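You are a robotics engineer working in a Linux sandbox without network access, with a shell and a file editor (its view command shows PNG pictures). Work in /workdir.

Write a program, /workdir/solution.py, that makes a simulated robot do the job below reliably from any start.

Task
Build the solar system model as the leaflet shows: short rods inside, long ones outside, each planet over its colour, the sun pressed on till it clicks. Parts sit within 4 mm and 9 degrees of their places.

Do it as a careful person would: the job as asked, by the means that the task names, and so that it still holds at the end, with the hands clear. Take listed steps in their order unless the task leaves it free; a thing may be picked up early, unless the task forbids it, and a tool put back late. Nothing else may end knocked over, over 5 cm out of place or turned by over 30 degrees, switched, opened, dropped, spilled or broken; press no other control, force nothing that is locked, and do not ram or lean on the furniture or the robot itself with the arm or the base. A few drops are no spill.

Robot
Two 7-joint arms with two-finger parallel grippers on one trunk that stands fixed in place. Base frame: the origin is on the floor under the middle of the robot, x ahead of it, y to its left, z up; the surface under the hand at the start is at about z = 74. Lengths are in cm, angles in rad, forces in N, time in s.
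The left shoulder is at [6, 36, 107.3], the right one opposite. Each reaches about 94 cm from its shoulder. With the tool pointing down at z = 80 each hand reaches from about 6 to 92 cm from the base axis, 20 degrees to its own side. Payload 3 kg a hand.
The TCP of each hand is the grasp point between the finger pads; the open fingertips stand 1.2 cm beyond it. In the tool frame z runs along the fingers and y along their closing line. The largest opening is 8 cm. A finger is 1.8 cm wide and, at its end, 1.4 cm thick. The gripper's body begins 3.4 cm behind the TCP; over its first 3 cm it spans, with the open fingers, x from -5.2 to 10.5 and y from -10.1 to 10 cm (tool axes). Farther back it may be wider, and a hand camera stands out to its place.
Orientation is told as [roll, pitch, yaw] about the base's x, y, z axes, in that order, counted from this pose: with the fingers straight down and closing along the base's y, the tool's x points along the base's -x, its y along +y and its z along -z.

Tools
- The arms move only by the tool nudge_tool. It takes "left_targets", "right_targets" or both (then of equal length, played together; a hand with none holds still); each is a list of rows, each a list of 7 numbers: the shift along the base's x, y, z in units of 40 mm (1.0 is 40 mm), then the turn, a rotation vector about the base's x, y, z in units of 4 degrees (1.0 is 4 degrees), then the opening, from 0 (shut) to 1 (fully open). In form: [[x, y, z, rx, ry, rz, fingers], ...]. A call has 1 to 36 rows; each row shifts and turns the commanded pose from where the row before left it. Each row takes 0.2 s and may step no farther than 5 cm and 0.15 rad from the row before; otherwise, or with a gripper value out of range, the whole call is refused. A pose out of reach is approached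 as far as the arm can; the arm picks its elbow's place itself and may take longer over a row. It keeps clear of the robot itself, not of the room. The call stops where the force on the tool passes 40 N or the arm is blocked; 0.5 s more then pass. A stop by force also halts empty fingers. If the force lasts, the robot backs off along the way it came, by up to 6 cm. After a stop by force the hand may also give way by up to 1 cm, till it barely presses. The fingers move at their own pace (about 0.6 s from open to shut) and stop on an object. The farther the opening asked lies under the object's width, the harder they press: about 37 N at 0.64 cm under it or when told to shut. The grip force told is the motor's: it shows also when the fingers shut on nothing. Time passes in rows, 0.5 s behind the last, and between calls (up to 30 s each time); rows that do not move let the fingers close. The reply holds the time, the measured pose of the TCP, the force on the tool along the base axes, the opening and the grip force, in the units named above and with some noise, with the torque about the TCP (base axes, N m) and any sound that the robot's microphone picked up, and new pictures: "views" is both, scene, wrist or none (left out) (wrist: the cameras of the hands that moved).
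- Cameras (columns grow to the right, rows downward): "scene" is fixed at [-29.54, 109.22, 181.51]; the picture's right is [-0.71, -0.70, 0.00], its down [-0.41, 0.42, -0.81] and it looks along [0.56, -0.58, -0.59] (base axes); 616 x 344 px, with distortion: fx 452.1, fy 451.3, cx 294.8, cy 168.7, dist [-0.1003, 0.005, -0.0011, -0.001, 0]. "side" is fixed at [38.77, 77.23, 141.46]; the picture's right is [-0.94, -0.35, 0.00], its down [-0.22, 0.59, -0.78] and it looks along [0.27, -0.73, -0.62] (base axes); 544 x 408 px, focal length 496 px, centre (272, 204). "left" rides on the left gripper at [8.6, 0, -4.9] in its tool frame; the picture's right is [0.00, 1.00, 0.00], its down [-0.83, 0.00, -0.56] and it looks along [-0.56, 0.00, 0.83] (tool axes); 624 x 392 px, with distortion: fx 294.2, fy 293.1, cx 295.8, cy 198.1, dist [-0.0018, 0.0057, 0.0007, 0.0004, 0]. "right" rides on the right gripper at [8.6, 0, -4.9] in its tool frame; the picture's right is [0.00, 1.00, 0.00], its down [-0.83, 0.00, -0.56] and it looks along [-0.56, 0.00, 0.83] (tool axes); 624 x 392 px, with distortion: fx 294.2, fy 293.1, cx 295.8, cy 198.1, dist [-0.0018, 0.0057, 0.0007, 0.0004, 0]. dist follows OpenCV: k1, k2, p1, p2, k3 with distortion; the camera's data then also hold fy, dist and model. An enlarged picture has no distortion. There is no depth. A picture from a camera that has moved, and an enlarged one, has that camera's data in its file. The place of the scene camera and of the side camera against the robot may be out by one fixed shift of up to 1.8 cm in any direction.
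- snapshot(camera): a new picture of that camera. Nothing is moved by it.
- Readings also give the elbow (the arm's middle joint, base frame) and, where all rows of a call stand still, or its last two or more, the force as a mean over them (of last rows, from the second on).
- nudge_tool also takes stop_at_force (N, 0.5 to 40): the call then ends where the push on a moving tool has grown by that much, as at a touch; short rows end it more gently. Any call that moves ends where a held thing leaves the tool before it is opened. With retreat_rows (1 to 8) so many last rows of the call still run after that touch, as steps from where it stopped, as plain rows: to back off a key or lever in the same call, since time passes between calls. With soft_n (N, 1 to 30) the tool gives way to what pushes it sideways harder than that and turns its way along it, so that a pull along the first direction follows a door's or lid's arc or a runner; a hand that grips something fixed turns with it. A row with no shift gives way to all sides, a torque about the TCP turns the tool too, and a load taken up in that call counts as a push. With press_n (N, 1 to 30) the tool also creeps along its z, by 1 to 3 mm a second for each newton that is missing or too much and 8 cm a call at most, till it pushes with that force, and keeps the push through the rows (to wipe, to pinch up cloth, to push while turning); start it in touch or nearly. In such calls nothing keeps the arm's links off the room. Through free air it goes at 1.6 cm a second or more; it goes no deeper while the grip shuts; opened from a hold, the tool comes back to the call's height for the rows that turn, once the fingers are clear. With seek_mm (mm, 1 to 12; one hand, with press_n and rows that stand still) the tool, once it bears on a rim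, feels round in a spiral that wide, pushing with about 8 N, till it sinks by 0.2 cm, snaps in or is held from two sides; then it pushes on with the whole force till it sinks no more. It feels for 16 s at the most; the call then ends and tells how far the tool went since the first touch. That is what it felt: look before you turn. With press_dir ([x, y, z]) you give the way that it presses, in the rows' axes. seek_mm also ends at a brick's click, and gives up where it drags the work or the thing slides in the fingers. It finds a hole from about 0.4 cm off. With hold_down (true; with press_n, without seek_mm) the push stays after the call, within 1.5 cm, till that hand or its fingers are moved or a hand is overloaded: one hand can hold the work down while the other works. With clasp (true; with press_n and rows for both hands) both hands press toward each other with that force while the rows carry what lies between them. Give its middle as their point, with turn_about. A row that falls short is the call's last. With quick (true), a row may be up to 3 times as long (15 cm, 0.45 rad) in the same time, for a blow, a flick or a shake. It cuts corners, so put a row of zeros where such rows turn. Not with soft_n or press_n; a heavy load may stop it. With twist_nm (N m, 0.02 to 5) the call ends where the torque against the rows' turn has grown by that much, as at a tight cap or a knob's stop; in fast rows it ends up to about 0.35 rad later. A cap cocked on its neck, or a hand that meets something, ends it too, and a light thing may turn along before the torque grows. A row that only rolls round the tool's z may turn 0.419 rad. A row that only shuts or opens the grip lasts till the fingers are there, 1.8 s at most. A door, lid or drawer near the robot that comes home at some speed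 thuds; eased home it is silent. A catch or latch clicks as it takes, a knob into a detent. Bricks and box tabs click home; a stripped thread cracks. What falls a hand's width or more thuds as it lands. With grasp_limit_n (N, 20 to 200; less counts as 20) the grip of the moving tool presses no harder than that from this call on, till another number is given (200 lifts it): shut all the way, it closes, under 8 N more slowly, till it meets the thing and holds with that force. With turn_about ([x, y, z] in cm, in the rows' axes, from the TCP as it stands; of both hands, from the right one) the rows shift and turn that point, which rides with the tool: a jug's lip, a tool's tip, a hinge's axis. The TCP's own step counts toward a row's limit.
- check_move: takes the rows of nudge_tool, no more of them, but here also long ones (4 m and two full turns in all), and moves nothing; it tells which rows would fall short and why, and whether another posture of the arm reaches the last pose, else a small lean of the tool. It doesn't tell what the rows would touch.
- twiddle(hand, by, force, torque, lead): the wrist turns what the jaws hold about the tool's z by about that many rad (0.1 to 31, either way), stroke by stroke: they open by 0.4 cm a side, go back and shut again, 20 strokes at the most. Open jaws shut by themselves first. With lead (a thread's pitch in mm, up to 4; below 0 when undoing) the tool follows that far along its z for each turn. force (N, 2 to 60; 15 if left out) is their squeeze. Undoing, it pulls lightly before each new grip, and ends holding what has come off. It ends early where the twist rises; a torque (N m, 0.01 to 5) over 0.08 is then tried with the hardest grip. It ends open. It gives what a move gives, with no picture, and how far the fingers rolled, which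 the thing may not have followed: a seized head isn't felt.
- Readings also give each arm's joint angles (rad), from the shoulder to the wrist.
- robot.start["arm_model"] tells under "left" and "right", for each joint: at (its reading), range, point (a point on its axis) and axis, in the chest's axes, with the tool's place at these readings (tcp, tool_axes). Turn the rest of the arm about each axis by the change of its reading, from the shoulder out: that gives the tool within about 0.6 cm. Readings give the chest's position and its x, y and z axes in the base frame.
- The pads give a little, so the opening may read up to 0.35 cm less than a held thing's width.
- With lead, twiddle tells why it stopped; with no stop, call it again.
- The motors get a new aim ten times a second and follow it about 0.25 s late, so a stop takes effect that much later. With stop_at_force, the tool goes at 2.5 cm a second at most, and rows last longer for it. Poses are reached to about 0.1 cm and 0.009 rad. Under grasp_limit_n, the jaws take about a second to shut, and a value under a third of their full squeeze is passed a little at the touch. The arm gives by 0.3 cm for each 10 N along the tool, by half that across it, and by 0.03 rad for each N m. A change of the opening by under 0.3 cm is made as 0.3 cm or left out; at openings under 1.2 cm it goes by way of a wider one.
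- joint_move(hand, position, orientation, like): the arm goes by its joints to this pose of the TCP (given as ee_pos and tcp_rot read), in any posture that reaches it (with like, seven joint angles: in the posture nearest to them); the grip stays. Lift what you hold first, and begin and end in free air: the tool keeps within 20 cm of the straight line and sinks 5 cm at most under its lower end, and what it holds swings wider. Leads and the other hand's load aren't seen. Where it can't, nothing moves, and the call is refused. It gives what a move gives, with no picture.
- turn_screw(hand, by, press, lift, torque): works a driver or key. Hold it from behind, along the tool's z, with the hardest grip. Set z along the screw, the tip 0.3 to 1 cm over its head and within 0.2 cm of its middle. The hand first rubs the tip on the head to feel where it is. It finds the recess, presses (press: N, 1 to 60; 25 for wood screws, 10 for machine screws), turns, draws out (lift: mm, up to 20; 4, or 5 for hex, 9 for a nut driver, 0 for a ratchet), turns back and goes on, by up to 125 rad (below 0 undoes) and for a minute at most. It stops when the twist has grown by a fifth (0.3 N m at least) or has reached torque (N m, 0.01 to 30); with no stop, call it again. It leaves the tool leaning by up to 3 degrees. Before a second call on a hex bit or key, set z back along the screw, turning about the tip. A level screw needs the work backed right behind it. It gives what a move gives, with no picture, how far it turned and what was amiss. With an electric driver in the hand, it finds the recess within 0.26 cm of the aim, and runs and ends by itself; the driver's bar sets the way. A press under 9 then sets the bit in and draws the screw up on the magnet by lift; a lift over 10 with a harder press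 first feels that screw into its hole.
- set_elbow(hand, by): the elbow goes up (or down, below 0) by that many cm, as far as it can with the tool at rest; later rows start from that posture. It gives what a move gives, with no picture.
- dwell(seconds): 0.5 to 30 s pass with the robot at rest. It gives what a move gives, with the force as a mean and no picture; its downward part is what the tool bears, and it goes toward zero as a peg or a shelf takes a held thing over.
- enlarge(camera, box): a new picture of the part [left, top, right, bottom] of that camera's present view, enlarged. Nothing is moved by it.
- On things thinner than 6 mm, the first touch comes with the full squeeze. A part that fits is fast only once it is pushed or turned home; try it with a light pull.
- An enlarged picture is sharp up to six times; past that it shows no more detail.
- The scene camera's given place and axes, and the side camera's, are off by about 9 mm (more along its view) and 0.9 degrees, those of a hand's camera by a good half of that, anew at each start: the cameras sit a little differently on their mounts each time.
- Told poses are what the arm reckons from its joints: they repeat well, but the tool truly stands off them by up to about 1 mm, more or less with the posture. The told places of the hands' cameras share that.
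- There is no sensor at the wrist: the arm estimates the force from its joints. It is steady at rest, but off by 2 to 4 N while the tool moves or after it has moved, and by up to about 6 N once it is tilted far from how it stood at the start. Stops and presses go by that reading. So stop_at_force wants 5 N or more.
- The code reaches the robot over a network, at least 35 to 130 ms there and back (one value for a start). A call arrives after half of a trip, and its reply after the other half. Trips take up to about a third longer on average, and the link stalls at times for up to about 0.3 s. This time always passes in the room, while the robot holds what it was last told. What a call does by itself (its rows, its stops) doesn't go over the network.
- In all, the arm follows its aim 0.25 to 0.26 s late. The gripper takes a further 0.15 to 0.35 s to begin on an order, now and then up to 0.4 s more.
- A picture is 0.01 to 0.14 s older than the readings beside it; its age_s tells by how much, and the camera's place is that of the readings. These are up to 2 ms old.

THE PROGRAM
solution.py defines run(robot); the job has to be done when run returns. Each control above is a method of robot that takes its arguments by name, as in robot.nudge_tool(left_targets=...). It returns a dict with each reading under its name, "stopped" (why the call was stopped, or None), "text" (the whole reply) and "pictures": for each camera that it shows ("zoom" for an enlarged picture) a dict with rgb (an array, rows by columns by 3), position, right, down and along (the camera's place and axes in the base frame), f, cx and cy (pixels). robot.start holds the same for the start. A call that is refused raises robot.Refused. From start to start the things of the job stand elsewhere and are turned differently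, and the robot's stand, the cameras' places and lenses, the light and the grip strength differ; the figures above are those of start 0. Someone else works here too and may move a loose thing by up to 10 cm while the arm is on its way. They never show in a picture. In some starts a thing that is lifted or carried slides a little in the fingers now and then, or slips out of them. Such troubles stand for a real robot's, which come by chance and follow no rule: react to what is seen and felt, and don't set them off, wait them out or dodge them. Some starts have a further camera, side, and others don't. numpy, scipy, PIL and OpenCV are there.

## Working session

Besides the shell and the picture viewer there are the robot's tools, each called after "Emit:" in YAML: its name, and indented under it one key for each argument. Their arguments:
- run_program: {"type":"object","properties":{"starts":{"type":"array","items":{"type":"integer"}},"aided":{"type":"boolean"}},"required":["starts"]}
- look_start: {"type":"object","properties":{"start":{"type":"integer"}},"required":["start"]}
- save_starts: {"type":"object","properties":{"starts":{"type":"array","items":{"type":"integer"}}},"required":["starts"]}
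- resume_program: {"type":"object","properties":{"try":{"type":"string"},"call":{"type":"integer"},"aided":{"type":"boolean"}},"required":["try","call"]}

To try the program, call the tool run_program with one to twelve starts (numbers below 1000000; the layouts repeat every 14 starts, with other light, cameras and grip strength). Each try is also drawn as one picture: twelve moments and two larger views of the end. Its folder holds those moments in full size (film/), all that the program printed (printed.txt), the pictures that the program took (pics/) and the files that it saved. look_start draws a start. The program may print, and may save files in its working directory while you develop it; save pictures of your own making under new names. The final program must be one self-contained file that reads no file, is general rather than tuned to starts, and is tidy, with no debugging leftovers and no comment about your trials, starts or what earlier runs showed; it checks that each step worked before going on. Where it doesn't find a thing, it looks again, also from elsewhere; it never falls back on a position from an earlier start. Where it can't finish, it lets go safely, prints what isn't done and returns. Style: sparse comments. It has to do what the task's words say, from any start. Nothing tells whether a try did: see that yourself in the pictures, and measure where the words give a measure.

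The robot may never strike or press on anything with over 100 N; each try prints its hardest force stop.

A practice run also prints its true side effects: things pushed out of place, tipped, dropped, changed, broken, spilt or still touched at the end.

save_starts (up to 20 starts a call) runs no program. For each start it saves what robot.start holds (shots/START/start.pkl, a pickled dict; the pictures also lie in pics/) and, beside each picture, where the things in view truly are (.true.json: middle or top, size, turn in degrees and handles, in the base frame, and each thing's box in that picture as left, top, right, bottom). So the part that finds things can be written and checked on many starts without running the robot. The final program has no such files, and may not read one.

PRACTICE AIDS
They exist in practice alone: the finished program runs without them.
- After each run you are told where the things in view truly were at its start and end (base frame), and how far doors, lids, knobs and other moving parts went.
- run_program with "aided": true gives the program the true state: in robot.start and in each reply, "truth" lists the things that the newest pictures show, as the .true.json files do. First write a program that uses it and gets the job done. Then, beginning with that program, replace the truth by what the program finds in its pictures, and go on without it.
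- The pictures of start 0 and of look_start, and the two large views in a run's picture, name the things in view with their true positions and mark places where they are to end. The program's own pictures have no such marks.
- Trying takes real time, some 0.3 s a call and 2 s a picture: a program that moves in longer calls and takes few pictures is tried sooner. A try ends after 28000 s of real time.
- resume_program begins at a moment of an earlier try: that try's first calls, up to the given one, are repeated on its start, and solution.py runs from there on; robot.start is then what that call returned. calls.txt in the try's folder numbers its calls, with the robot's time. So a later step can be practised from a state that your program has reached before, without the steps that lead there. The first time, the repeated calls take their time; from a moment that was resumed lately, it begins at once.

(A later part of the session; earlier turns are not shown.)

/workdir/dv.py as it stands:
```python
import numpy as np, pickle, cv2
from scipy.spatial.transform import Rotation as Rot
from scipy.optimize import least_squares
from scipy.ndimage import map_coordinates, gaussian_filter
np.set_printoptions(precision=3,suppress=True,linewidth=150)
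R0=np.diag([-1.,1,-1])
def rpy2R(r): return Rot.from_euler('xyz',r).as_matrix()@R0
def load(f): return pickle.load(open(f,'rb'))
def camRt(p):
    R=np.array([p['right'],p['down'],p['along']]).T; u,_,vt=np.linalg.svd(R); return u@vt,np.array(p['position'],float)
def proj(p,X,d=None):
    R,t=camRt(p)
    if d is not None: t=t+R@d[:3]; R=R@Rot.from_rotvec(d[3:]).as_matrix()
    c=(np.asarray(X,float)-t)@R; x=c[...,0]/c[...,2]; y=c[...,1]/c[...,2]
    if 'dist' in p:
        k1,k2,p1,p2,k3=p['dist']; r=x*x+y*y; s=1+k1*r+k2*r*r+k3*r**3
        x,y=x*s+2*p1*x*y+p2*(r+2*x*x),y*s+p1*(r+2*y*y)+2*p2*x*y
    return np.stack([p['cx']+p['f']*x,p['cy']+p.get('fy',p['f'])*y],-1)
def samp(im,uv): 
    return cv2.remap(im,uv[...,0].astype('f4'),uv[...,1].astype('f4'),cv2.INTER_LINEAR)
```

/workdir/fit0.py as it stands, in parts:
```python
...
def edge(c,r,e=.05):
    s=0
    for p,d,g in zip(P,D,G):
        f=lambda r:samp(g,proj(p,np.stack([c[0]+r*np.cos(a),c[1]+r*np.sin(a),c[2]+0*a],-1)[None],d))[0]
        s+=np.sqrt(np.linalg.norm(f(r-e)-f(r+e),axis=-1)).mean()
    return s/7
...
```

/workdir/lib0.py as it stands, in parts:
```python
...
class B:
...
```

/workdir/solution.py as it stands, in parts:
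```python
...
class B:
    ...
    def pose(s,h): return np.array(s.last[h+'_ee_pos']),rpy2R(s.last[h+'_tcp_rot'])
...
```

```bash
mkdir -p /workdir/src; cd /workdir
cat > src/a_head.py <<'E'
"""Builds the solar system model in the leaflet's order: sun, short rods, inner planets, long rods, outer planets."""
from dataclasses import dataclass

import cv2
import numpy as np
from scipy.optimize import least_squares
from scipy.spatial.transform import Rotation

UP = np.array([0.0, 0.0, 1.0])

# The kit, in cm. Heights on the base count from its printed plate.
BASE_R, BASE_H, MAT_H = 15.0, 1.8, 0.6
ORBITS = np.array([5.2, 6.4, 7.6, 8.8, 10.1, 11.3, 12.5, 13.7])
SOCKET_TURNS = np.radians(180 + 137.5 * np.arange(8))
SOCKET_H, SOCKET_R, SPOT_R = 1.5, 0.78, 1.27
POST_H, POST_R, PIN_H = 5.5, 0.9, 2.0
ROD_R, SHORT, LONG = 0.4, 5.5, 9.0
HOLDER_H, HOLDER_R = 2.0, 1.05
RING_R = 2.9


class Trouble(Exception):
    """A step did not work."""


def unit(v):
    v = np.asarray(v, float)
    return v / np.maximum(np.linalg.norm(v, axis=-1, keepdims=True), 1e-9)


def dist(a, b=0.0):
    return np.linalg.norm(np.asarray(a, float) - b, axis=-1)


def angle(a, b):
    return np.degrees(np.arccos(np.clip((unit(a) * unit(b)).sum(-1), -1, 1)))


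def turn(vec):
    return Rotation.from_rotvec(vec).as_matrix()


def turn_of(matrix):
    return Rotation.from_matrix(matrix).as_rotvec()


def about(axis, a):
    """Rotation matrices about the x, y or z axis (0, 1, 2) for an array of angles."""
    a = np.asarray(a, float)
    i, j = (axis + 1) % 3, (axis + 2) % 3
    m = np.zeros(a.shape + (3, 3))
    m[..., axis, axis] = 1
    m[..., i, i] = m[..., j, j] = np.cos(a)
    m[..., j, i] = np.sin(a)
    m[..., i, j] = -np.sin(a)
    return m


def swing(a, b):
    """The shortest turn from direction a to direction b, as a rotation vector."""
    axis = np.cross(a, b)
    if dist(axis) < 1e-6:
        axis = across(a)[0]
    return unit(axis) * np.radians(angle(a, b))


def across(v):
    """Two unit vectors square to v and to each other."""
    v = unit(v)
    a = unit(np.cross(v, np.where(np.abs(v[..., 2:]) < 0.9, UP, [1.0, 0, 0])))
    return a, np.cross(v, a)


def attitude(heading, lean):
    """Tool axes with the camera on the side of heading and the fingers leaning that way (degrees)."""
    return about(2, np.radians(heading)) @ about(1, -np.radians(lean)) @ np.diag([1.0, -1, -1])


def ring(n):
    a = np.arange(n) * 2 * np.pi / n
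    return np.stack([np.cos(a), np.sin(a), 0 * a], -1)


def grid(*axes):
    return np.stack(np.meshgrid(*axes, indexing="ij"), -1).reshape(-1, len(axes))


def chain(a, b, radius):
    """Balls (x, y, z, r) that fill a bar from a to b."""
    points = np.linspace(a, b, int(dist(a, b) / (1.2 * radius)) + 2)
    return np.c_[points, np.full(len(points), radius)]
E
cat > src/b_arm.py <<'E'


# ---------------------------------------------------------------- the gripper's shape

def gripper_boxes(width):
    """Middles, half sizes and axes of boxes that hold the gripper, in the tool frame."""
    w = width / 2
    boxes = [((0, 0, -4.7), (2.2, 10.3, 1.4), 0), ((0, 0, -8.5), (3.1, 10.3, 2.5), 0),
             ((-4.05, 0, -6.1), (1.15, 1.6, 1.8), 0), ((8.75, 0, -6.5), (1.3, 1.4, 1.3), -34),
             ((5.2, 0, -8.45), (2.7, 0.6, 0.6), -22), ((0, 0, -17), (4.5, 4.5, 6), 0)]
    for s in (1, -1):
        boxes += [((0, s * (w + 0.7), 0.1), (0.9, 0.7, 1.1), 0), ((0, s * (w + 1.4), -1.6), (1.0, 0.7, 0.6), 0),
                  ((0, s * (w + 1.5), -2.8), (1.05, 1.2, 0.6), 0)]
    middles, halves, tilts = (np.array(column, float) for column in zip(*boxes))
    return middles, halves, about(1, np.radians(tilts))


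def gripper_points(width, per_edge=2):
    middles, halves, axes = gripper_boxes(width)
    lattice = grid(*[np.linspace(-1, 1, per_edge)] * 3)
    return (middles[:, None] + np.einsum("bij,bkj->bki", axes, halves[:, None] * lattice)).reshape(-1, 3)


def gripper_gap(points, width):
    """Distance of points (tool frame) from the gripper."""
    gap = np.full(points.shape[:-1], np.inf)
    for middle, half, axes in zip(*gripper_boxes(width)):
        gap = np.minimum(gap, dist(np.maximum(np.abs((points - middle) @ axes) - half, 0)))
    return gap


# ---------------------------------------------------------------- one arm

class Arm:
    UPPER, FORE, ELBOW, WRIST, TOOL = 31.6, 38.4, 8.25, 8.8, 20.7

    def __init__(self, robot, side):
        self.robot, self.side = robot, side
        self.sign = -1 if side == "left" else 1
        start = robot.start
        model = start["arm_model"][side]
        self.shoulder = np.array(start["chest position"]) + np.array(model["point"][0]) @ np.array(start["chest axes"])
        self.low, self.high = np.array(model["range"]).T
        self.read(start)
        self.aim = (self.pos, self.rot)
        self.opening = 8.0
        self.held = None
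        self.mount = None
        self.fix = np.zeros(6)

    def read(self, reply):
        side = self.side
        self.pos = np.array(reply[side + "_ee_pos"], float)
        self.rot = Rotation.from_euler("xyz", reply[side + "_tcp_rot"]).as_matrix() @ np.diag([-1.0, 1, -1])
        self.joints = np.array(reply[side + "_joint angles"], float)
        self.force = np.array(reply[side + "_wrist_force"], float)
        self.width = reply[side + "_gripper_width"]

    def posture(self, pos, rot):
        """For each pose: the strain of the easiest posture (inf if there is none), its last joint, elbow and wrist."""
        pos, rot = np.reshape(pos, (-1, 3)), np.reshape(rot, (-1, 3, 3))
        q7 = np.linspace(self.low[6] + 0.08, self.high[6] - 0.08, 80)
        frame = rot[:, None] @ about(2, -self.sign * q7)
        span = pos[:, None] - frame @ np.array([-self.WRIST, 0, self.TOOL]) - self.shoulder
        a, b, length = np.hypot(self.ELBOW, self.UPPER), np.hypot(self.ELBOW, self.FORE), dist(span)
        straight = np.arctan2(self.ELBOW, self.UPPER) + np.arctan2(self.ELBOW, self.FORE)
        q4 = straight + np.arccos(np.clip((length ** 2 - a * a - b * b) / (2 * a * b), -1, 1))
        vx = self.ELBOW * (np.cos(q4) - 1) - self.UPPER * np.sin(q4)
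        vz = self.ELBOW * np.sin(q4) + self.UPPER * np.cos(q4) + self.FORE
        local = np.einsum("nmij,nmi->nmj", frame, span)
        sine = -local[..., 1] / vx
        q5 = np.arcsin(np.clip(sine, -1, 1))
        q5 = np.stack([q5, np.copysign(np.pi, q5) - q5])
        q6 = (np.arctan2(vx * np.cos(q5), vz) - np.arctan2(local[..., 0], local[..., 2]) + 2) % (2 * np.pi) - 2
        upper = frame @ about(1, -q6) @ about(2, -q5) @ about(1, -q4)
        line = unit(span)
        swivel = angle(np.cross(upper[..., 2], line), np.cross(UP, line))
        slack = a + b - length
        margin = np.minimum(np.minimum(q6 - self.low[5], self.high[5] - q6), self.high[3] - q4)
        strain = ((swivel / 40) ** 2 + (q5 / 1.8) ** 2 + 0.5 / np.maximum(slack, 0.01) + 0.06 / np.maximum(margin, 0.01)
                  + 0.06 / np.minimum(q7 - self.low[6], self.high[6] - q7))
        strain = np.where((np.abs(sine) < 1) & (slack > 0.35) & (margin > 0.08) & (swivel < 60) & (np.abs(q5) < 2.6),
                          strain, np.inf)
        n = np.arange(len(pos))
        branch, k = np.divmod(strain.transpose(1, 0, 2).reshape(len(pos), -1).argmin(1), len(q7))
        elbow = self.shoulder + upper[branch, n, k] @ np.array([self.ELBOW, 0, self.UPPER])
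        return strain[branch, n, k], q7[k], elbow, self.shoulder + span[n, k]

    def strain(self, pos, rot):
        return self.posture(pos, rot)[0]

    def path(self, poses, step=2.6, begin=None):
        """Eased straight legs through the poses; each winds the wrist the way that its last joint allows."""
        (p0, r0), q0 = (self.aim, self.joints[6]) if begin is None else (begin, self.posture(*begin)[1][0])
        legs = []
        for p1, r1 in poses:
            tip = swing(r0[:, 2], r1[:, 2])
            twist = turn_of((turn(tip) @ r0).T @ r1)[2]
            if dist(tip) + abs(twist) > 0.05:
                strain, q1 = (value[0] for value in self.posture(p1, r1)[:2])
                if np.isfinite(strain):
                    twist += 2 * np.pi * np.round((self.sign * (q1 - q0) - twist) / (2 * np.pi))
                    q0 = q1
            least = max(dist(p1, p0) / step, np.hypot(dist(tip), twist) / 0.125, 1)
            n = int(np.ceil(least)) + (2 if least > 1.5 else 0)
            pace = np.minimum(np.minimum(np.arange(n) + 1, n - np.arange(n)) / 2.0, 1)
            s = np.cumsum(pace)[:, None] / pace.sum()
            legs.append((p0 + s * (p1 - p0), turn(s * tip) @ r0 @ about(2, s[:, 0] * twist)))
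            p0, r0 = np.asarray(p1, float), r1
        return legs

    def rows(self, positions, rotations):
        shifts = np.diff(np.r_[[self.aim[0]], positions], axis=0) / 4
        before = np.r_[[self.aim[1]], rotations[:-1]]
        turns = np.degrees(turn_of(rotations @ before.transpose(0, 2, 1))) / 4
        return np.c_[shifts, turns, np.full(len(shifts), self.opening / 8)].tolist()

    def can_follow(self, legs):
        positions, rotations = (np.concatenate(part) for part in zip(*legs))
        ends = np.cumsum([len(leg[0]) for leg in legs]) - 1
        keep = np.union1d(ends, np.linspace(0, ends[-1], 36 - len(ends)).astype(int))
        try:
            reply = self.robot.check_move(**{self.side + "_targets": self.rows(positions[keep], rotations[keep])})
        except self.robot.Refused:
            return False
        return "every row is in reach" in reply["text"]

    def call(self, rows, **options):
        reply = self.robot.nudge_tool(**{self.side + "_targets": rows}, **options)
        self.read(reply)
        return reply

    def follow(self, legs, free=True, **options):
        """Runs the legs and comes to rest. Gives the last reply."""
        positions, rotations = (np.concatenate(part) for part in zip(*legs))
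        positions, rotations = np.r_[positions, [positions[-1]] * 2], np.r_[rotations, [rotations[-1]] * 2]
        ends = list(np.cumsum([len(leg[0]) for leg in legs])[:-1]) + [len(positions)]
        done = 0
        while done < len(positions):
            end = max([e for e in ends if done < e <= done + 36], default=done + min(36, (len(positions) - done) // 2))
            reply = self.call(self.rows(positions[done:end], rotations[done:end]), **options)
            self.aim, done = (positions[end - 1], rotations[end - 1]), end
            if reply["stopped"]:
                self.aim = (self.pos, self.rot)
                return reply
        if free:
            # The arm stops a little off its aim, at random; a lasting offset means that the aim is elsewhere.
            shift, tip = self.pos - self.aim[0], turn_of(self.rot @ self.aim[1].T)
            self.aim = (self.aim[0] + shift * (1 if dist(shift) > 0.25 else 0.3),
                        turn(tip * (1 if dist(tip) > 0.025 else 0.3)) @ self.aim[1])
        return reply

    def move(self, pos, rot=None, step=2.6, **options):
        return self.follow(self.path([(np.asarray(pos, float), self.aim[1] if rot is None else rot)], step), **options)

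    def shift(self, by, **options):
        return self.move(self.aim[0] + by, **options)

    def fingers(self, opening):
        self.opening = float(np.clip(opening, 0, 8))
        return self.call([[0] * 6 + [self.opening / 8]] * 2)

    def look(self, at=None, radius=None):
        """A picture of the hand's camera; with a place given, enlarged to a ball of that radius around it."""
        box = None
        if at is not None:
            wide = Shot(self, self.lens, (self.pos, self.rot))
            rows, cols = self.lens["rgb"].shape[:2]
            half = np.clip(1.1 * wide.fx * radius / max(wide.local(at)[2], 1), rows / 10, rows / 2)
            half = np.array([half * cols / rows, half])
            middle = np.clip(wide.project(at), half, np.array([cols, rows]) - half)
            box = np.r_[np.ceil(middle - half), np.floor(middle + half)].astype(int).tolist()
        if box is None:
            return Shot(self, self.robot.snapshot(camera=self.side)["pictures"][self.side])
        return Shot(self, self.robot.enlarge(camera=self.side, box=box)["pictures"]["zoom"])
E
cat > src/c_shot.py <<'E'


# ---------------------------------------------------------------- pictures

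def told_pose(picture):
    u, _, vt = np.linalg.svd(np.array([picture["right"], picture["down"], picture["along"]], float).T)
    return np.array(picture["position"], float), u @ vt


class Shot:
    """A hand camera's picture without distortion, with the tool's pose and the corrected camera pose."""

    def __init__(self, arm, picture, tool=None):
        self.fx, self.cx, self.cy = picture["f"], picture["cx"], picture["cy"]
        self.fy = picture.get("fy", self.fx)
        self.mount, self.width = arm.mount, arm.width
        if tool is None:
            pos, rot = told_pose(picture)
            rot = rot @ self.mount[1].T
            tool = pos - rot @ self.mount[0], rot
            rgb = np.ascontiguousarray(picture["rgb"], np.float32)
            if picture.get("dist") is not None:
                lens = np.array([[self.fx, 0, self.cx], [0, self.fy, self.cy], [0, 0, 1]])
                maps = cv2.initUndistortRectifyMap(lens, np.array(picture["dist"], float), None, lens,
                                                   rgb.shape[1::-1], cv2.CV_32FC1)
                rgb = cv2.remap(rgb, *maps, cv2.INTER_CUBIC, borderMode=cv2.BORDER_REPLICATE)
            self.rgb = rgb
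            self.soft = cv2.GaussianBlur(rgb, (0, 0), 0.8)
        self.tool = tool
        self.correct(arm.fix)

    def correct(self, fix):
        pos, rot = self.tool
        self.pos = pos + rot @ (self.mount[0] + fix[:3])
        self.rot = rot @ self.mount[1] @ turn(fix[3:])
        return self

    def to_tool(self, points):
        return (points - self.tool[0]) @ self.tool[1]

    def from_tool(self, points):
        return self.tool[0] + points @ self.tool[1].T

    def local(self, points):
        return (points - self.pos) @ self.rot

    def project(self, points):
        p = self.local(points)
        depth = np.maximum(p[..., 2], 0.1)
        return np.stack([self.cx + self.fx * p[..., 0] / depth, self.cy + self.fy * p[..., 1] / depth], -1)

    def ray(self, uv):
        x, y = (uv[..., 0] - self.cx) / self.fx, (uv[..., 1] - self.cy) / self.fy
        return unit(np.stack([x, y, np.ones_like(x)], -1) @ self.rot.T)

    def on_level(self, uv, z):
        ray = self.ray(uv)
        return self.pos + ray * ((z - self.pos[2]) / np.minimum(ray[..., 2:], -1e-3))

    def inside(self, uv, border=2):
        rows, cols = self.rgb.shape[:2]
        return (uv[..., 0] > border) & (uv[..., 0] < cols - 1 - border) & (uv[..., 1] > border) & (uv[..., 1] < rows - 1 - border)

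    def pixels(self, uv, image=None):
        image = self.soft if image is None else image
        flat = np.asarray(uv, np.float32).reshape(-1, 2)
        padded = np.r_[flat, np.zeros((-len(flat) % 1024, 2), np.float32)].reshape(-1, 1024, 2)
        values = cv2.remap(image, padded, None, cv2.INTER_LINEAR, borderMode=cv2.BORDER_REPLICATE)
        return values.reshape((-1,) + image.shape[2:])[:len(flat)].reshape(uv.shape[:-1] + image.shape[2:])

    def colours(self, points, image=None):
        return self.pixels(self.project(points), image)
E
cat > mk.py <<'E'
import sys,glob
s=''.join(open(f).read() for f in sorted(glob.glob('/workdir/src/*.py')))
open('/workdir/core.py','w').write(s)
for t in sys.argv[1:]: s+='\n\n'+open(t).read()
open('/workdir/solution.py','w').write(s)
E
cat > t_survey.py <<'E'
import pickle
def setup(robot):
    A={}
    for h in('left','right'):
        a=A[h]=Arm(robot,h); a.lens=robot.start['pictures'][h]; p,r=told_pose(a.lens); a.mount=(a.rot.T@(p-a.pos),a.rot.T@r)
    return A
def run(robot):
    A=setup(robot); out={}
    T=robot.start['truth']; by=[t for t in T if t['name']=='model base'][0]['centre'][1]
    for a in A.values():
        r=a.follow(a.path([(np.array([56,-40.*a.sign,104]),attitude(0,34))],4)); print(r['stopped'],a.pos,a.joints)
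    for h,a in A.items():
        S=[]
        for x,y,f in((64,by-a.sign*34,0),(66,by-a.sign*22,0),(70,-a.sign*8,a.sign*15)):
            a.move([x,y,100],attitude(f,34),4); S.append(a.look())
        a.fingers(3); S.append(a.look()); a.fingers(8)
        a.move([56,-40.*a.sign,104],attitude(0,34),4)
        out[h]=S
    for S in out.values():
        for s in S: s.soft=None; s.rgb=np.clip(s.rgb+.5,0,255).astype('u1')
    pickle.dump(({h:[s.__dict__ for s in S] for h,S in out.items()},T),open('survey.pkl','wb'))
E
python3 mk.py t_survey.py
```

```text
(no output)
```

Emit:
run_program:
  starts: [5,11]
  aided: true

```text
start 5: the program ran to its end; ended at 39 s after 22 calls; force stops 0; side effects: none; picture: runs/009_start5/film.png
truly, at the start (base frame, cm): model base middle [78.5, 1.0, 79.2], turned -90.0 degrees; short rod middle [68.5, 39.5, 77.3], turned -90.0 degrees; grey planet middle [57.9, 30.7, 75.0], turned 91.0 degrees; short rod middle [68.5, 33.7, 77.3], turned -90.0 degrees; yellow planet middle [56.7, 23.4, 75.3], turned -143.0 degrees; short rod middle [68.5, 27.9, 77.3], turned -90.0 degrees; blue and green planet middle [63.5, 20.4, 76.1], turned 101.0 degrees; short rod middle [68.5, 22.1, 77.3], turned -90.0 degrees; red planet middle [74.6, 36.4, 75.7], turned 11.0 degrees; long rod middle [68.5, -19.5, 79.1], turned -90.0 degrees; striped brown planet middle [55.0, -27.8, 76.5], turned -108.0 degrees; long rod middle [68.5, -25.3, 79.1], turned -90.0 degrees; ringed planet middle [83.8, -46.6, 75.9], turned -14.0 degrees; long rod middle [68.5, -31.1, 79.1], turned -90.0 degrees; teal planet middle [85.5, -20.0, 76.4], turned -90.0 degrees; long rod middle [68.5, -36.9, 79.1], turned -90.0 degrees
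truly, at the end (base frame, cm): model base middle [78.5, 1.0, 79.2], turned -90.0 degrees; short rod middle [68.5, 39.5, 77.3], turned -90.0 degrees; grey planet middle [57.9, 30.7, 75.0], turned 91.0 degrees; short rod middle [68.5, 33.7, 77.3], turned -90.0 degrees; yellow planet middle [56.7, 23.4, 75.3], turned -143.0 degrees; short rod middle [68.5, 27.9, 77.3], turned -90.0 degrees; blue and green planet middle [63.5, 20.4, 76.1], turned 101.0 degrees; short rod middle [68.5, 22.1, 77.3], turned -90.0 degrees; red planet middle [74.6, 36.4, 75.7], turned 11.0 degrees; long rod middle [68.5, -19.5, 79.1], turned -90.0 degrees; striped brown planet middle [55.0, -27.8, 76.5], turned -108.0 degrees; long rod middle [68.5, -25.3, 79.1], turned -90.0 degrees; ringed planet middle [83.8, -46.6, 75.9], turned -14.0 degrees; long rod middle [68.5, -31.1, 79.1], turned -90.0 degrees; teal planet middle [85.5, -20.0, 76.4], turned -90.0 degrees; long rod middle [68.5, -36.9, 79.1], turned -90.0 degrees
None [ 55.95  39.98 103.91] [ 0.475 -0.3   -0.642  2.663 -0.494  0.152 -2.868]
None [ 55.89 -40.   103.96] [ 0.506 -0.309 -0.677  2.665 -0.515  0.154 -2.862]

start 11: the program ran to its end; ended at 42 s after 22 calls; force stops 0; side effects: none; picture: runs/009_start11/film.png
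truly, at the start (base frame, cm): model base middle [78.5, 11.0, 79.2], turned -90.0 degrees; short rod middle [68.5, 49.5, 77.3], turned -90.0 degrees; grey planet middle [58.9, 38.3, 75.0], turned -178.0 degrees; short rod middle [68.5, 43.7, 77.3], turned -90.0 degrees; yellow planet middle [58.3, 48.9, 75.3], turned -33.0 degrees; short rod middle [68.5, 37.9, 77.3], turned -90.0 degrees; blue and green planet middle [80.0, 35.7, 76.1], turned -168.0 degrees; short rod middle [68.5, 32.1, 77.3], turned -90.0 degrees; red planet middle [75.6, 47.6, 75.7], turned -71.0 degrees; long rod middle [68.5, -9.5, 79.1], turned -90.0 degrees; striped brown planet middle [77.1, -14.0, 77.1], turned -21.0 degrees; long rod middle [68.5, -15.3, 79.1], turned -90.0 degrees; ringed planet middle [79.9, -29.3, 76.5], turned -74.0 degrees; long rod middle [68.5, -21.1, 79.1], turned -90.0 degrees; teal planet middle [85.5, -10.0, 76.4], turned -90.0 degrees; long rod middle [68.5, -26.9, 79.1], turned -90.0 degrees
truly, at the end (base frame, cm): model base middle [78.5, 11.0, 79.2], turned -90.0 degrees; short rod middle [68.5, 49.5, 77.3], turned -90.0 degrees; grey planet middle [58.9, 38.3, 75.0], turned -178.0 degrees; short rod middle [68.5, 43.7, 77.3], turned -90.0 degrees; yellow planet middle [58.3, 48.9, 75.3], turned -33.0 degrees; short rod middle [68.5, 37.9, 77.3], turned -90.0 degrees; blue and green planet middle [80.0, 35.7, 76.1], turned -168.0 degrees; short rod middle [68.5, 32.1, 77.3], turned -90.0 degrees; red planet middle [75.6, 47.6, 75.7], turned -71.0 degrees; long rod middle [68.5, -9.5, 79.1], turned -90.0 degrees; striped brown planet middle [77.1, -14.0, 77.1], turned -21.0 degrees; long rod middle [68.5, -15.3, 79.1], turned -90.0 degrees; ringed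 planet middle [79.9, -29.3, 76.5], turned -74.0 degrees; long rod middle [68.5, -21.1, 79.1], turned -90.0 degrees; teal planet middle [85.5, -10.0, 76.4], turned -90.0 degrees; long rod middle [68.5, -26.9, 79.1], turned -90.0 degrees
None [ 55.9   40.01 104.  ] [ 0.131 -0.265 -0.222  2.688  0.     0.126 -3.241]
None [ 56.   -39.99 104.06] [ 0.3   -0.278 -0.426  2.679 -0.209  0.131 -3.091]
```

```bash
cd /workdir; cat >> dv.py <<'E'
def shots(f):
    import core
    D,T=load(f); out={}
    for h,S in D.items():
        out[h]=[]
        for d in S:
            s=core.Shot.__new__(core.Shot); s.__dict__.update(d); s.rgb=s.rgb.astype('f4'); s.soft=cv2.GaussianBlur(s.rgb,(0,0),.8); out[h].append(s)
    return out,T
def mont(ims,cols,f='/tmp/m.png'):
    h=max(i.shape[0] for i in ims);w=max(i.shape[1] for i in ims); W=np.zeros((h*((len(ims)+cols-1)//cols),w*cols,3),'u1')
    for k,i in enumerate(ims): W[h*(k//cols):h*(k//cols)+i.shape[0],w*(k%cols):w*(k%cols)+i.shape[1]]=np.clip(i if i.ndim==3 else i[...,None],0,255)
    cv2.imwrite(f,W[...,::-1])
E
python3 - <<'E'
from dv import *
A,_=shots('runs/009_start5/survey.pkl');B,_=shots('runs/009_start11/survey.pkl')
mont([A['left'][0].rgb,A['right'][0].rgb,B['left'][1].rgb,B['right'][1].rgb,B['left'][2].rgb,B['right'][3].rgb],2)
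E
```

```text
(no output)
```

View /tmp/m.png

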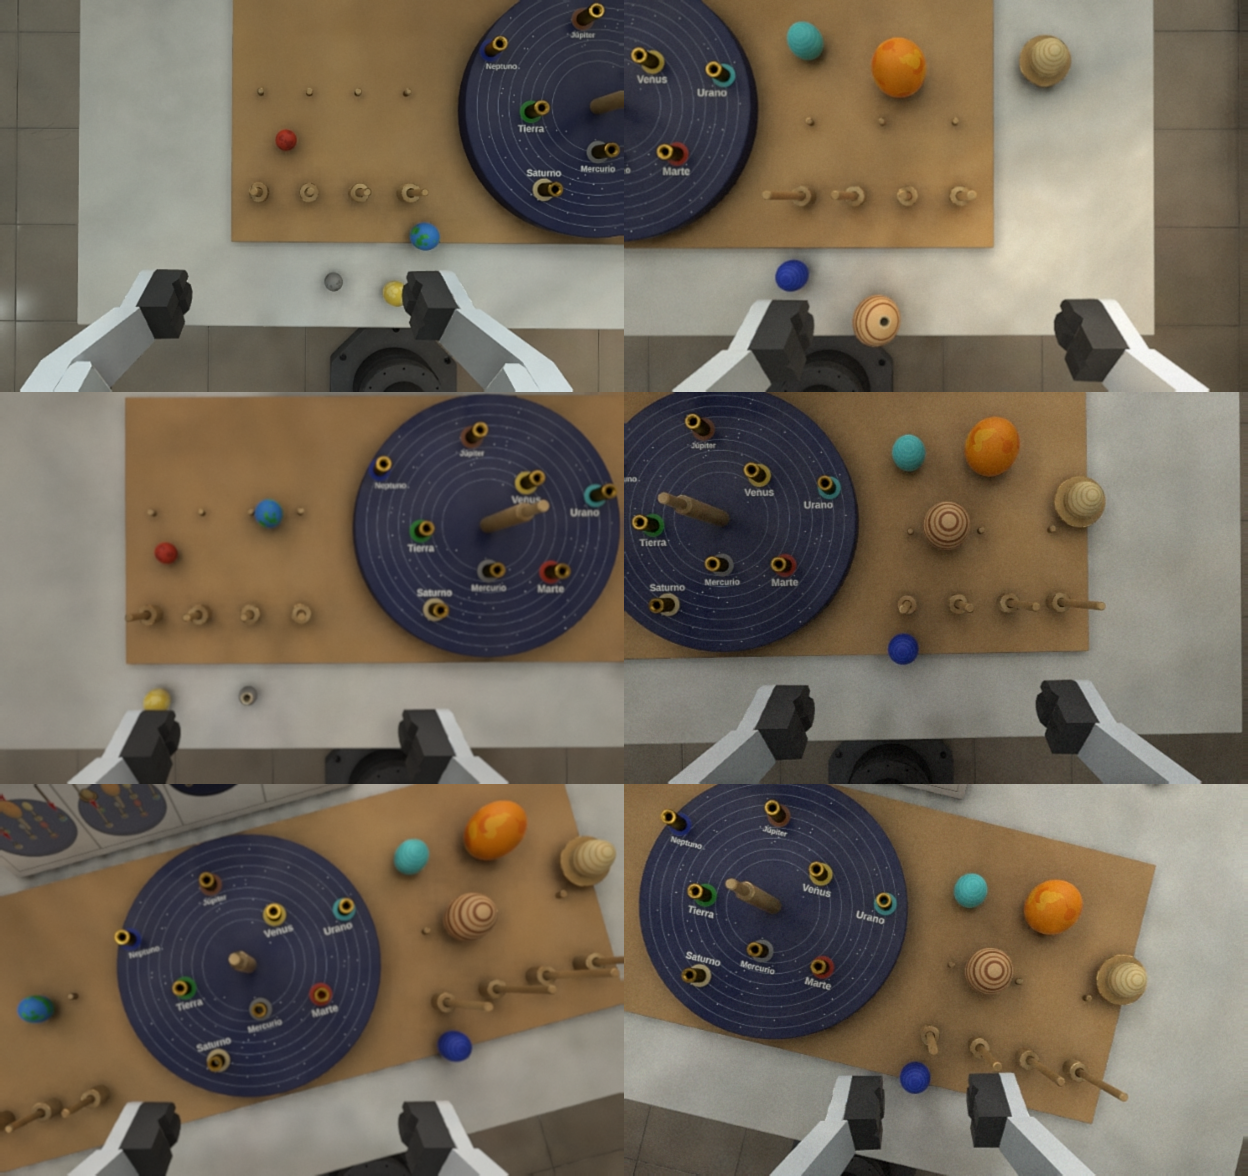

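```bash
cd /workdir; cat >> dv.py <<'E'
class FakeRobot:
    def __init__(s,start): s.start=start
def start_shots(n):
    import core,json
    d=load(f'/workdir/shots/{n}/start.pkl'); out={}
    for h in('left','right'):
        a=core.Arm(FakeRobot(d),h); a.lens=d['pictures'][h]; p,r=core.told_pose(a.lens); a.mount=(a.rot.T@(p-a.pos),a.rot.T@r)
        out[h]=(a,core.Shot(a,a.lens))
    T={}
    for c in d['pictures']:
        for t in json.load(open(f'/workdir/shots/{n}/pics/000_{c}.true.json'))['things']: T[(t['name'],tuple(t['centre']))]=t
    return out,list(T.values())
def draw(s,curves,box=None,k=3,col=(255,0,255)):
    r,c=s.rgb.shape[:2]; x0,y0,x1,y1=box or (0,0,c,r)
    im=cv2.resize(np.clip(s.rgb[y0:y1,x0:x1],0,255).astype('u1'),None,fx=k,fy=k,interpolation=cv2.INTER_CUBIC)
    for X in curves:
        for u in (s.project(np.reshape(X,(-1,3)))-[x0,y0]+.5)*k-.5:
            if 0<=u[0]<im.shape[1]-1 and 0<=u[1]<im.shape[0]-1: im[int(u[1]+.5),int(u[0]+.5)]=col
    return im
E
python3 - <<'E'
from dv import *
import core
S,_=start_shots(0); a,_=S['left']; print(a.mount)
a.fix=np.r_[a.mount[1]@np.array([-0.082,0.623,-0.092]),0.001,-0.002,-0.008]
s=core.Shot(a,load('runs/006_start0/b5_w.pkl'))
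C=[]
for sg in(1,-1):
    P=lambda x,y,z:np.array([x,sg*y,z])
    for p,q in[(P(.9,4,1.2),P(.9,4.9,1.2)),(P(.9,4,-1.2),P(.9,4.9,-1.2)),(P(.9,4,1.2),P(.9,4,-1.2)),(P(.9,4.9,1.2),P(.9,4.9,-1.2)),(P(-.9,4,-1.2),P(-.9,4.9,-1.2)),(P(-.9,4,1.2),P(-.9,4,-1.2)),(P(.9,4,1.2),P(-.9,4,1.2))]:
        C.append(s.from_tool(np.linspace(p,q,20)))
s.rgb=255*(s.rgb/255)**.7
mont([draw(s,C,(80,260,200,380),5),draw(s,C,(390,260,510,380),5)],2)
E
```

```text
(array([ 8.61 , -0.103, -4.84 ]), array([[ 0.001, -0.827, -0.562],
       [ 1.   ,  0.002, -0.001],
       [ 0.002, -0.562,  0.827]]))<stdin>:11: RuntimeWarning: invalid value encountered in power
/workdir/dv.py:47: RuntimeWarning: invalid value encountered in cast
  im=cv2.resize(np.clip(s.rgb[y0:y1,x0:x1],0,255).astype('u1'),None,fx=k,fy=k,interpolation=cv2.INTER_CUBIC)
```

View /tmp/m.png

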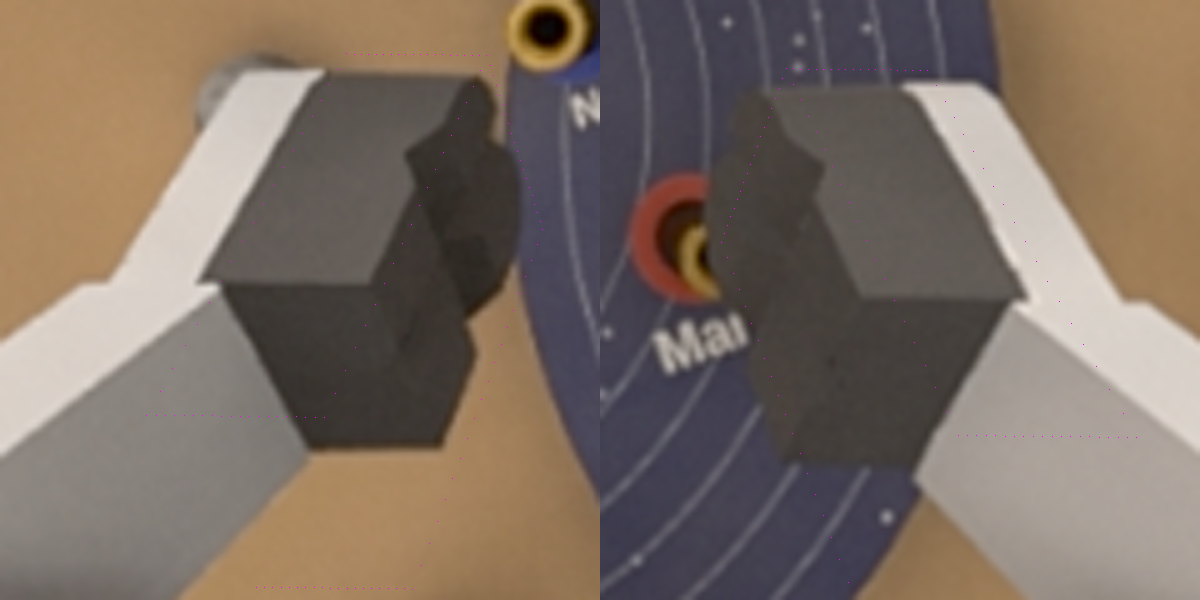

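```bash
cd /workdir; python3 - <<'E'
from dv import *
import core
S,_=start_shots(0); a,_=S['left']
a.fix=np.r_[a.mount[1]@np.array([-0.082,0.623,-0.092]),0.001,-0.002,-0.008]
s=core.Shot(a,load('runs/006_start0/b5_w.pkl'))
L=np.array([(327,72),(472,78),(200,281),(371,284),(311,447),(441,447),(245,70),(111,281)]); R=np.array([(302,86),(163,90),(427,299),(263,297),(316,465),(186,462),(385,86),(520,303)])
o=s.to_tool(s.pos); print(o)
for P,org in((L,(80,260)),(R,(390,260))):
    d=s.ray((P+.5)/5-.5+org)@s.tool[1]; x=np.array([.9]*4+[-.9]*2+[.9]*2)
    print(o+d*((x-o[0])/d[:,0])[:,None])
    y=np.sign(d[1,1])*4
    print('y=4',[o+d[i]*(y-o[1])/d[i,1] for i in(1,3,5)])
E
```

```text
[ 8.146 -0.183 -5.266]
[[ 0.9   -4.957  1.045]
 [ 0.9   -4.026  1.009]
 [ 0.9   -5.012 -0.441]
 [ 0.9   -4.069 -0.447]
 [-0.9   -4.944 -0.384]
 [-0.9   -4.14  -0.375]
 [ 0.9   -5.481  1.054]
 [ 0.9   -5.498 -0.447]]
y=4 [array([ 0.949, -4.   ,  0.967]), array([ 1.028, -4.   , -0.533]), array([-0.581, -4.   , -0.547])]
[[ 0.9    4.683  1.065]
 [ 0.9    3.79   1.02 ]
 [ 0.9    4.731 -0.429]
 [ 0.9    3.835 -0.428]
 [-0.9    4.694 -0.384]
 [-0.9    3.894 -0.375]
 [ 0.9    5.21   1.072]
 [ 0.9    5.23  -0.447]]
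y=4 [array([0.518, 4.   , 1.352]), array([ 0.602,  4.   , -0.229]), array([-1.136,  4.   , -0.247])]
```

```bash
cd /workdir
cat > src/d_fit.py <<'E'


# ---------------------------------------------------------------- fitting shapes to edges

def edge_response(profile):
    return dist(profile[:, 2:], profile[:, :-2])


def dark_edge_response(profile):
    grey = np.log(np.maximum(profile.sum(-1), 0) + 30)
    return 40 * np.maximum(grey[:, 2:] - grey[:, :-2], 0)


def line_response(profile):
    grey = profile.sum(-1)
    side = np.pad(grey, ((0, 0), (5, 5)), mode="edge")
    navy = np.median(profile[..., 2] - 1.02 * profile[..., 0], axis=1) > 0
    return (np.maximum(grey - np.maximum(side[:, :-10], side[:, 10:]), 0) * navy[:, None])[:, 1:-1]


def trace(shot, points, beside, span, response, floor):
    """Seeks the edge near each point, along the way to its neighbour. Gives places, normals and weights."""
    uv = shot.project(points)
    tangent = unit(shot.project(points + np.cross(beside[0], beside[1]) * 0.01) - uv)
    normal = tangent[:, ::-1] * [1, -1]
    normal *= np.sign(((shot.project(points + 0.01 * beside[0]) - uv) * normal).sum(-1, keepdims=True))
    steps = np.arange(-span - 3, span + 3.01, 0.5)
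    line = uv[:, None] + steps[:, None] * normal[:, None]
    profile = sum(shot.pixels(line + k * tangent[:, None]) for k in (-1, 0, 1)) / 3
    strength = response(profile)
    steps = steps[1:-1]
    k = (strength * np.exp(-0.7 * (steps / span) ** 2) * (np.abs(steps) <= span)).argmax(1).clip(1, len(steps) - 2)
    a, b, c = (strength[np.arange(len(k)), k + j] for j in (-1, 0, 1))
    peak = (b >= a) & (b >= c) & shot.inside(uv, 3)
    offset = steps[k] + 0.25 * (a - c) / np.minimum(a - 2 * b + c, -1e-6) * peak
    return uv + offset[:, None] * normal, normal, peak * np.clip(b / floor - 0.5, 0, 1)


def fit_edges(shots, curves, start, spread, spans):
    """Fits parameters so that curves(x, shot) lie on picture edges; gives them and the share of points on an edge.

    A curve is (points, (outward, square to outward and to the curve), visible, response, floor)."""
    x, start, share = np.array(start, float), np.array(start, float), 0.0
    for span in spans:
        marks = []
        for shot in shots:
            found = []
            for points, beside, visible, response, floor in curves(x, shot):
                place, normal, weight = trace(shot, points, beside, span, response, floor)
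                found.append((place, normal, weight * visible, visible & shot.inside(shot.project(points), 3)))
            marks.append([np.concatenate(part) for part in zip(*found)])

        def misses(y):
            return np.concatenate([((shot.project(np.concatenate([c[0] for c in curves(y, shot)])) - place) * normal).sum(-1)
                                   for shot, (place, normal, _, _) in zip(shots, marks)])

        weight, visible = (np.concatenate([m[i] for m in marks]) for i in (2, 3))
        scale = max(0.25 * span, 0.5)

        def cost(y):
            miss = misses(y) / scale
            return np.r_[np.sign(miss) * np.sqrt(weight * np.log1p(miss ** 2)), (y - start) / spread]

        x = least_squares(cost, x, x_scale=spread, max_nfev=12).x
        share = (weight * (np.abs(misses(x)) < max(1.0, 0.5 * span))).sum() / max(visible.sum(), 12)
    return x, share


def hidden(shot, points, balls=()):
    """Whether the camera's own fingers or one of the balls (x, y, z, r) lie before the points."""
    eye = shot.to_tool(shot.pos)
    way = shot.to_tool(points) - eye
    way = np.where(np.abs(way) < 1e-6, 1e-6, way)
    covered = np.zeros(points.shape[:-1], bool)
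    middles, halves, _ = gripper_boxes(shot.width)
    for middle, half in zip(middles[6:], halves[6:] + 0.08):
        a, b = (middle - half - eye) / way, (middle + half - eye) / way
        near, far = np.minimum(a, b).max(-1), np.maximum(a, b).min(-1)
        covered |= (near < far) & (near < 1) & (far > 0)
    way, length = unit(points - shot.pos), dist(points, shot.pos)
    for ball in balls:
        along = way @ (ball[:3] - shot.pos)
        covered |= (dist(ball[:3], shot.pos) ** 2 - along ** 2 < ball[3] ** 2) & (along < length) & (along > 0)
    return covered


# ---------------------------------------------------------------- the camera's mount, from the finger pads

def pad_edges(width):
    """Points on the outline of the dark pads, with the outward direction and the normal of their face."""
    front, top, heel, back = 0.88, 1.05, -0.45, width / 2 + 0.88
    inner, t = width / 2 + 0.15, np.linspace(0.08, 0.92, 12)[:, None]
    points, outward, facing = [], [], []
    for s in (1, -1):
        for a, b, out, face in (((front, back, heel), (front, back, top), (0, 1, 0), (1, 0, 0)),
                                ((front, back - 0.06, heel), (-front, back - 0.06, heel), (0, 1, 0), (0, 0, 1)),
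                                ((front, inner, top), (front, back, top), (0, 0, 1), (1, 0, 0)),
                                ((-front, inner, heel + 0.05), (-front, back - 0.1, heel + 0.05), (-1, 0, 0), (0, 0, 1))):
            points.append((np.array(a) + t * np.subtract(b, a)) * [1, s, 1])
            outward.append(np.tile(np.multiply(out, [1, s, 1]), (len(t), 1)))
            facing.append(np.tile(face, (len(t), 1)))
    return (np.concatenate(part).astype(float) for part in (points, outward, facing))


def pad_curve(shot):
    points, outward, facing = pad_edges(shot.width)
    rot = shot.tool[1].T
    return shot.from_tool(points), (outward @ rot, facing @ rot), np.ones(len(points), bool), dark_edge_response, 3.0


def mount_from_pads(shot):
    points, outward, _ = pad_edges(shot.width)
    shot.correct(np.zeros(6))
    shifts = grid(*[np.arange(-1.0, 1.01, 0.08)] * 3)
    grey = np.log(np.maximum(shot.soft.sum(-1), 0) + 30)
    moved = points[::2] - shifts[:, None]
    contrast = (shot.colours(shot.from_tool(moved + 0.1 * outward[::2]), grey)
                - shot.colours(shot.from_tool(moved - 0.1 * outward[::2]), grey))
    start = np.r_[shifts[contrast.clip(-0.3, 0.9).mean(1).argmax()], 0, 0, 0]
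    return fit_edges([shot], lambda x, s: [pad_curve(s.correct(x))], start, [0.5] * 3 + [0.004] * 3, (4, 2.5, 1.5))
E
python3 mk.py; cat > /tmp/t.py <<'E'
import sys; sys.path.insert(0,'/workdir')
from dv import *
import core,os,time
X=[];ims=[]
t=time.time()
for n in sorted(map(int,os.listdir('shots'))):
    S,_=start_shots(n)
    for h,(a,s) in S.items():
        x,sh=core.mount_from_pads(s); X.append(np.r_[x,sh,a.mount[0]]); s.correct(x)
        ims.append((sh,draw(s,[core.pad_curve(s)[0]],(60,240,560,392),1)))
X=np.array(X); print(time.time()-t); print(X.mean(0),X.std(0),np.abs(X).max(0),np.sort(X[:,6]),sep='\n')
ims.sort(key=lambda i:i[0]); mont([i[1] for i in ims[:6]],2)
for r in('runs/009_start5','runs/009_start11'):
    A,_=shots(r+'/survey.pkl')
    for h in A:
        for s in A[h]: print(h,*core.mount_from_pads(s))
E
python3 /tmp/t.py
```

```text
7.267009258270264
[ 0.025  0.089  0.024  0.001 -0.001 -0.001  0.519  8.605  0.002 -4.879]
[0.384 0.343 0.48  0.002 0.003 0.005 0.1   0.065 0.061 0.038]
[1.195 0.934 1.09  0.005 0.008 0.01  0.797 8.8   0.13  4.93 ]
[0.316 0.339 0.354 0.365 0.385 0.385 0.417 0.437 0.441 0.448 0.448 0.448 0.449 0.452 0.458 0.458 0.469 0.469 0.472 0.479 0.481 0.495 0.5   0.5
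 0.502 0.508 0.51  0.51  0.514 0.542 0.542 0.548 0.55  0.552 0.561 0.562 0.57  0.573 0.573 0.573 0.583 0.594 0.594 0.602 0.615 0.615 0.625 0.633
 0.667 0.733 0.779 0.797]
left [ 0.103 -0.011 -1.057  0.    -0.002 -0.005] 0.6430047750473022
left [ 0.112 -0.01  -1.067 -0.001 -0.002 -0.005] 0.4791666666666667
left [ 0.108 -0.012 -1.064 -0.001 -0.002 -0.005] 0.5729166666666666
left [ 0.134 -0.044 -1.094  0.    -0.002 -0.004] 0.5208333333333334
right [-0.264 -0.546  0.38  -0.     0.001  0.002] 0.5416666666666666
right [-0.315 -0.53   0.384  0.005 -0.     0.002] 0.5625
right [-0.31  -0.551  0.384  0.004  0.004  0.004] 0.43196125825246173
right [-0.369 -0.535  0.431  0.003  0.003  0.004] 0.5736382007598877
left [1.201 0.207 0.068 0.    0.    0.   ] 0.5428571428571428
left [1.193 0.215 0.061 0.    0.    0.003] 0.5714285714285714
left [ 1.204  0.198  0.079 -0.001  0.001  0.001] 0.7142857142857143
left [ 1.219  0.187  0.063 -0.    -0.001 -0.002] 0.6024605342320033
right [ 0.154 -0.207 -0.339  0.001  0.006  0.012] 0.46875
right [ 0.125 -0.193 -0.323  0.002  0.002  0.01 ] 0.4375
right [ 0.144 -0.211 -0.32  -0.001  0.005  0.01 ] 0.4012879530588786
right [ 0.174 -0.186 -0.338  0.002  0.006  0.012] 0.6041666666666666
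```

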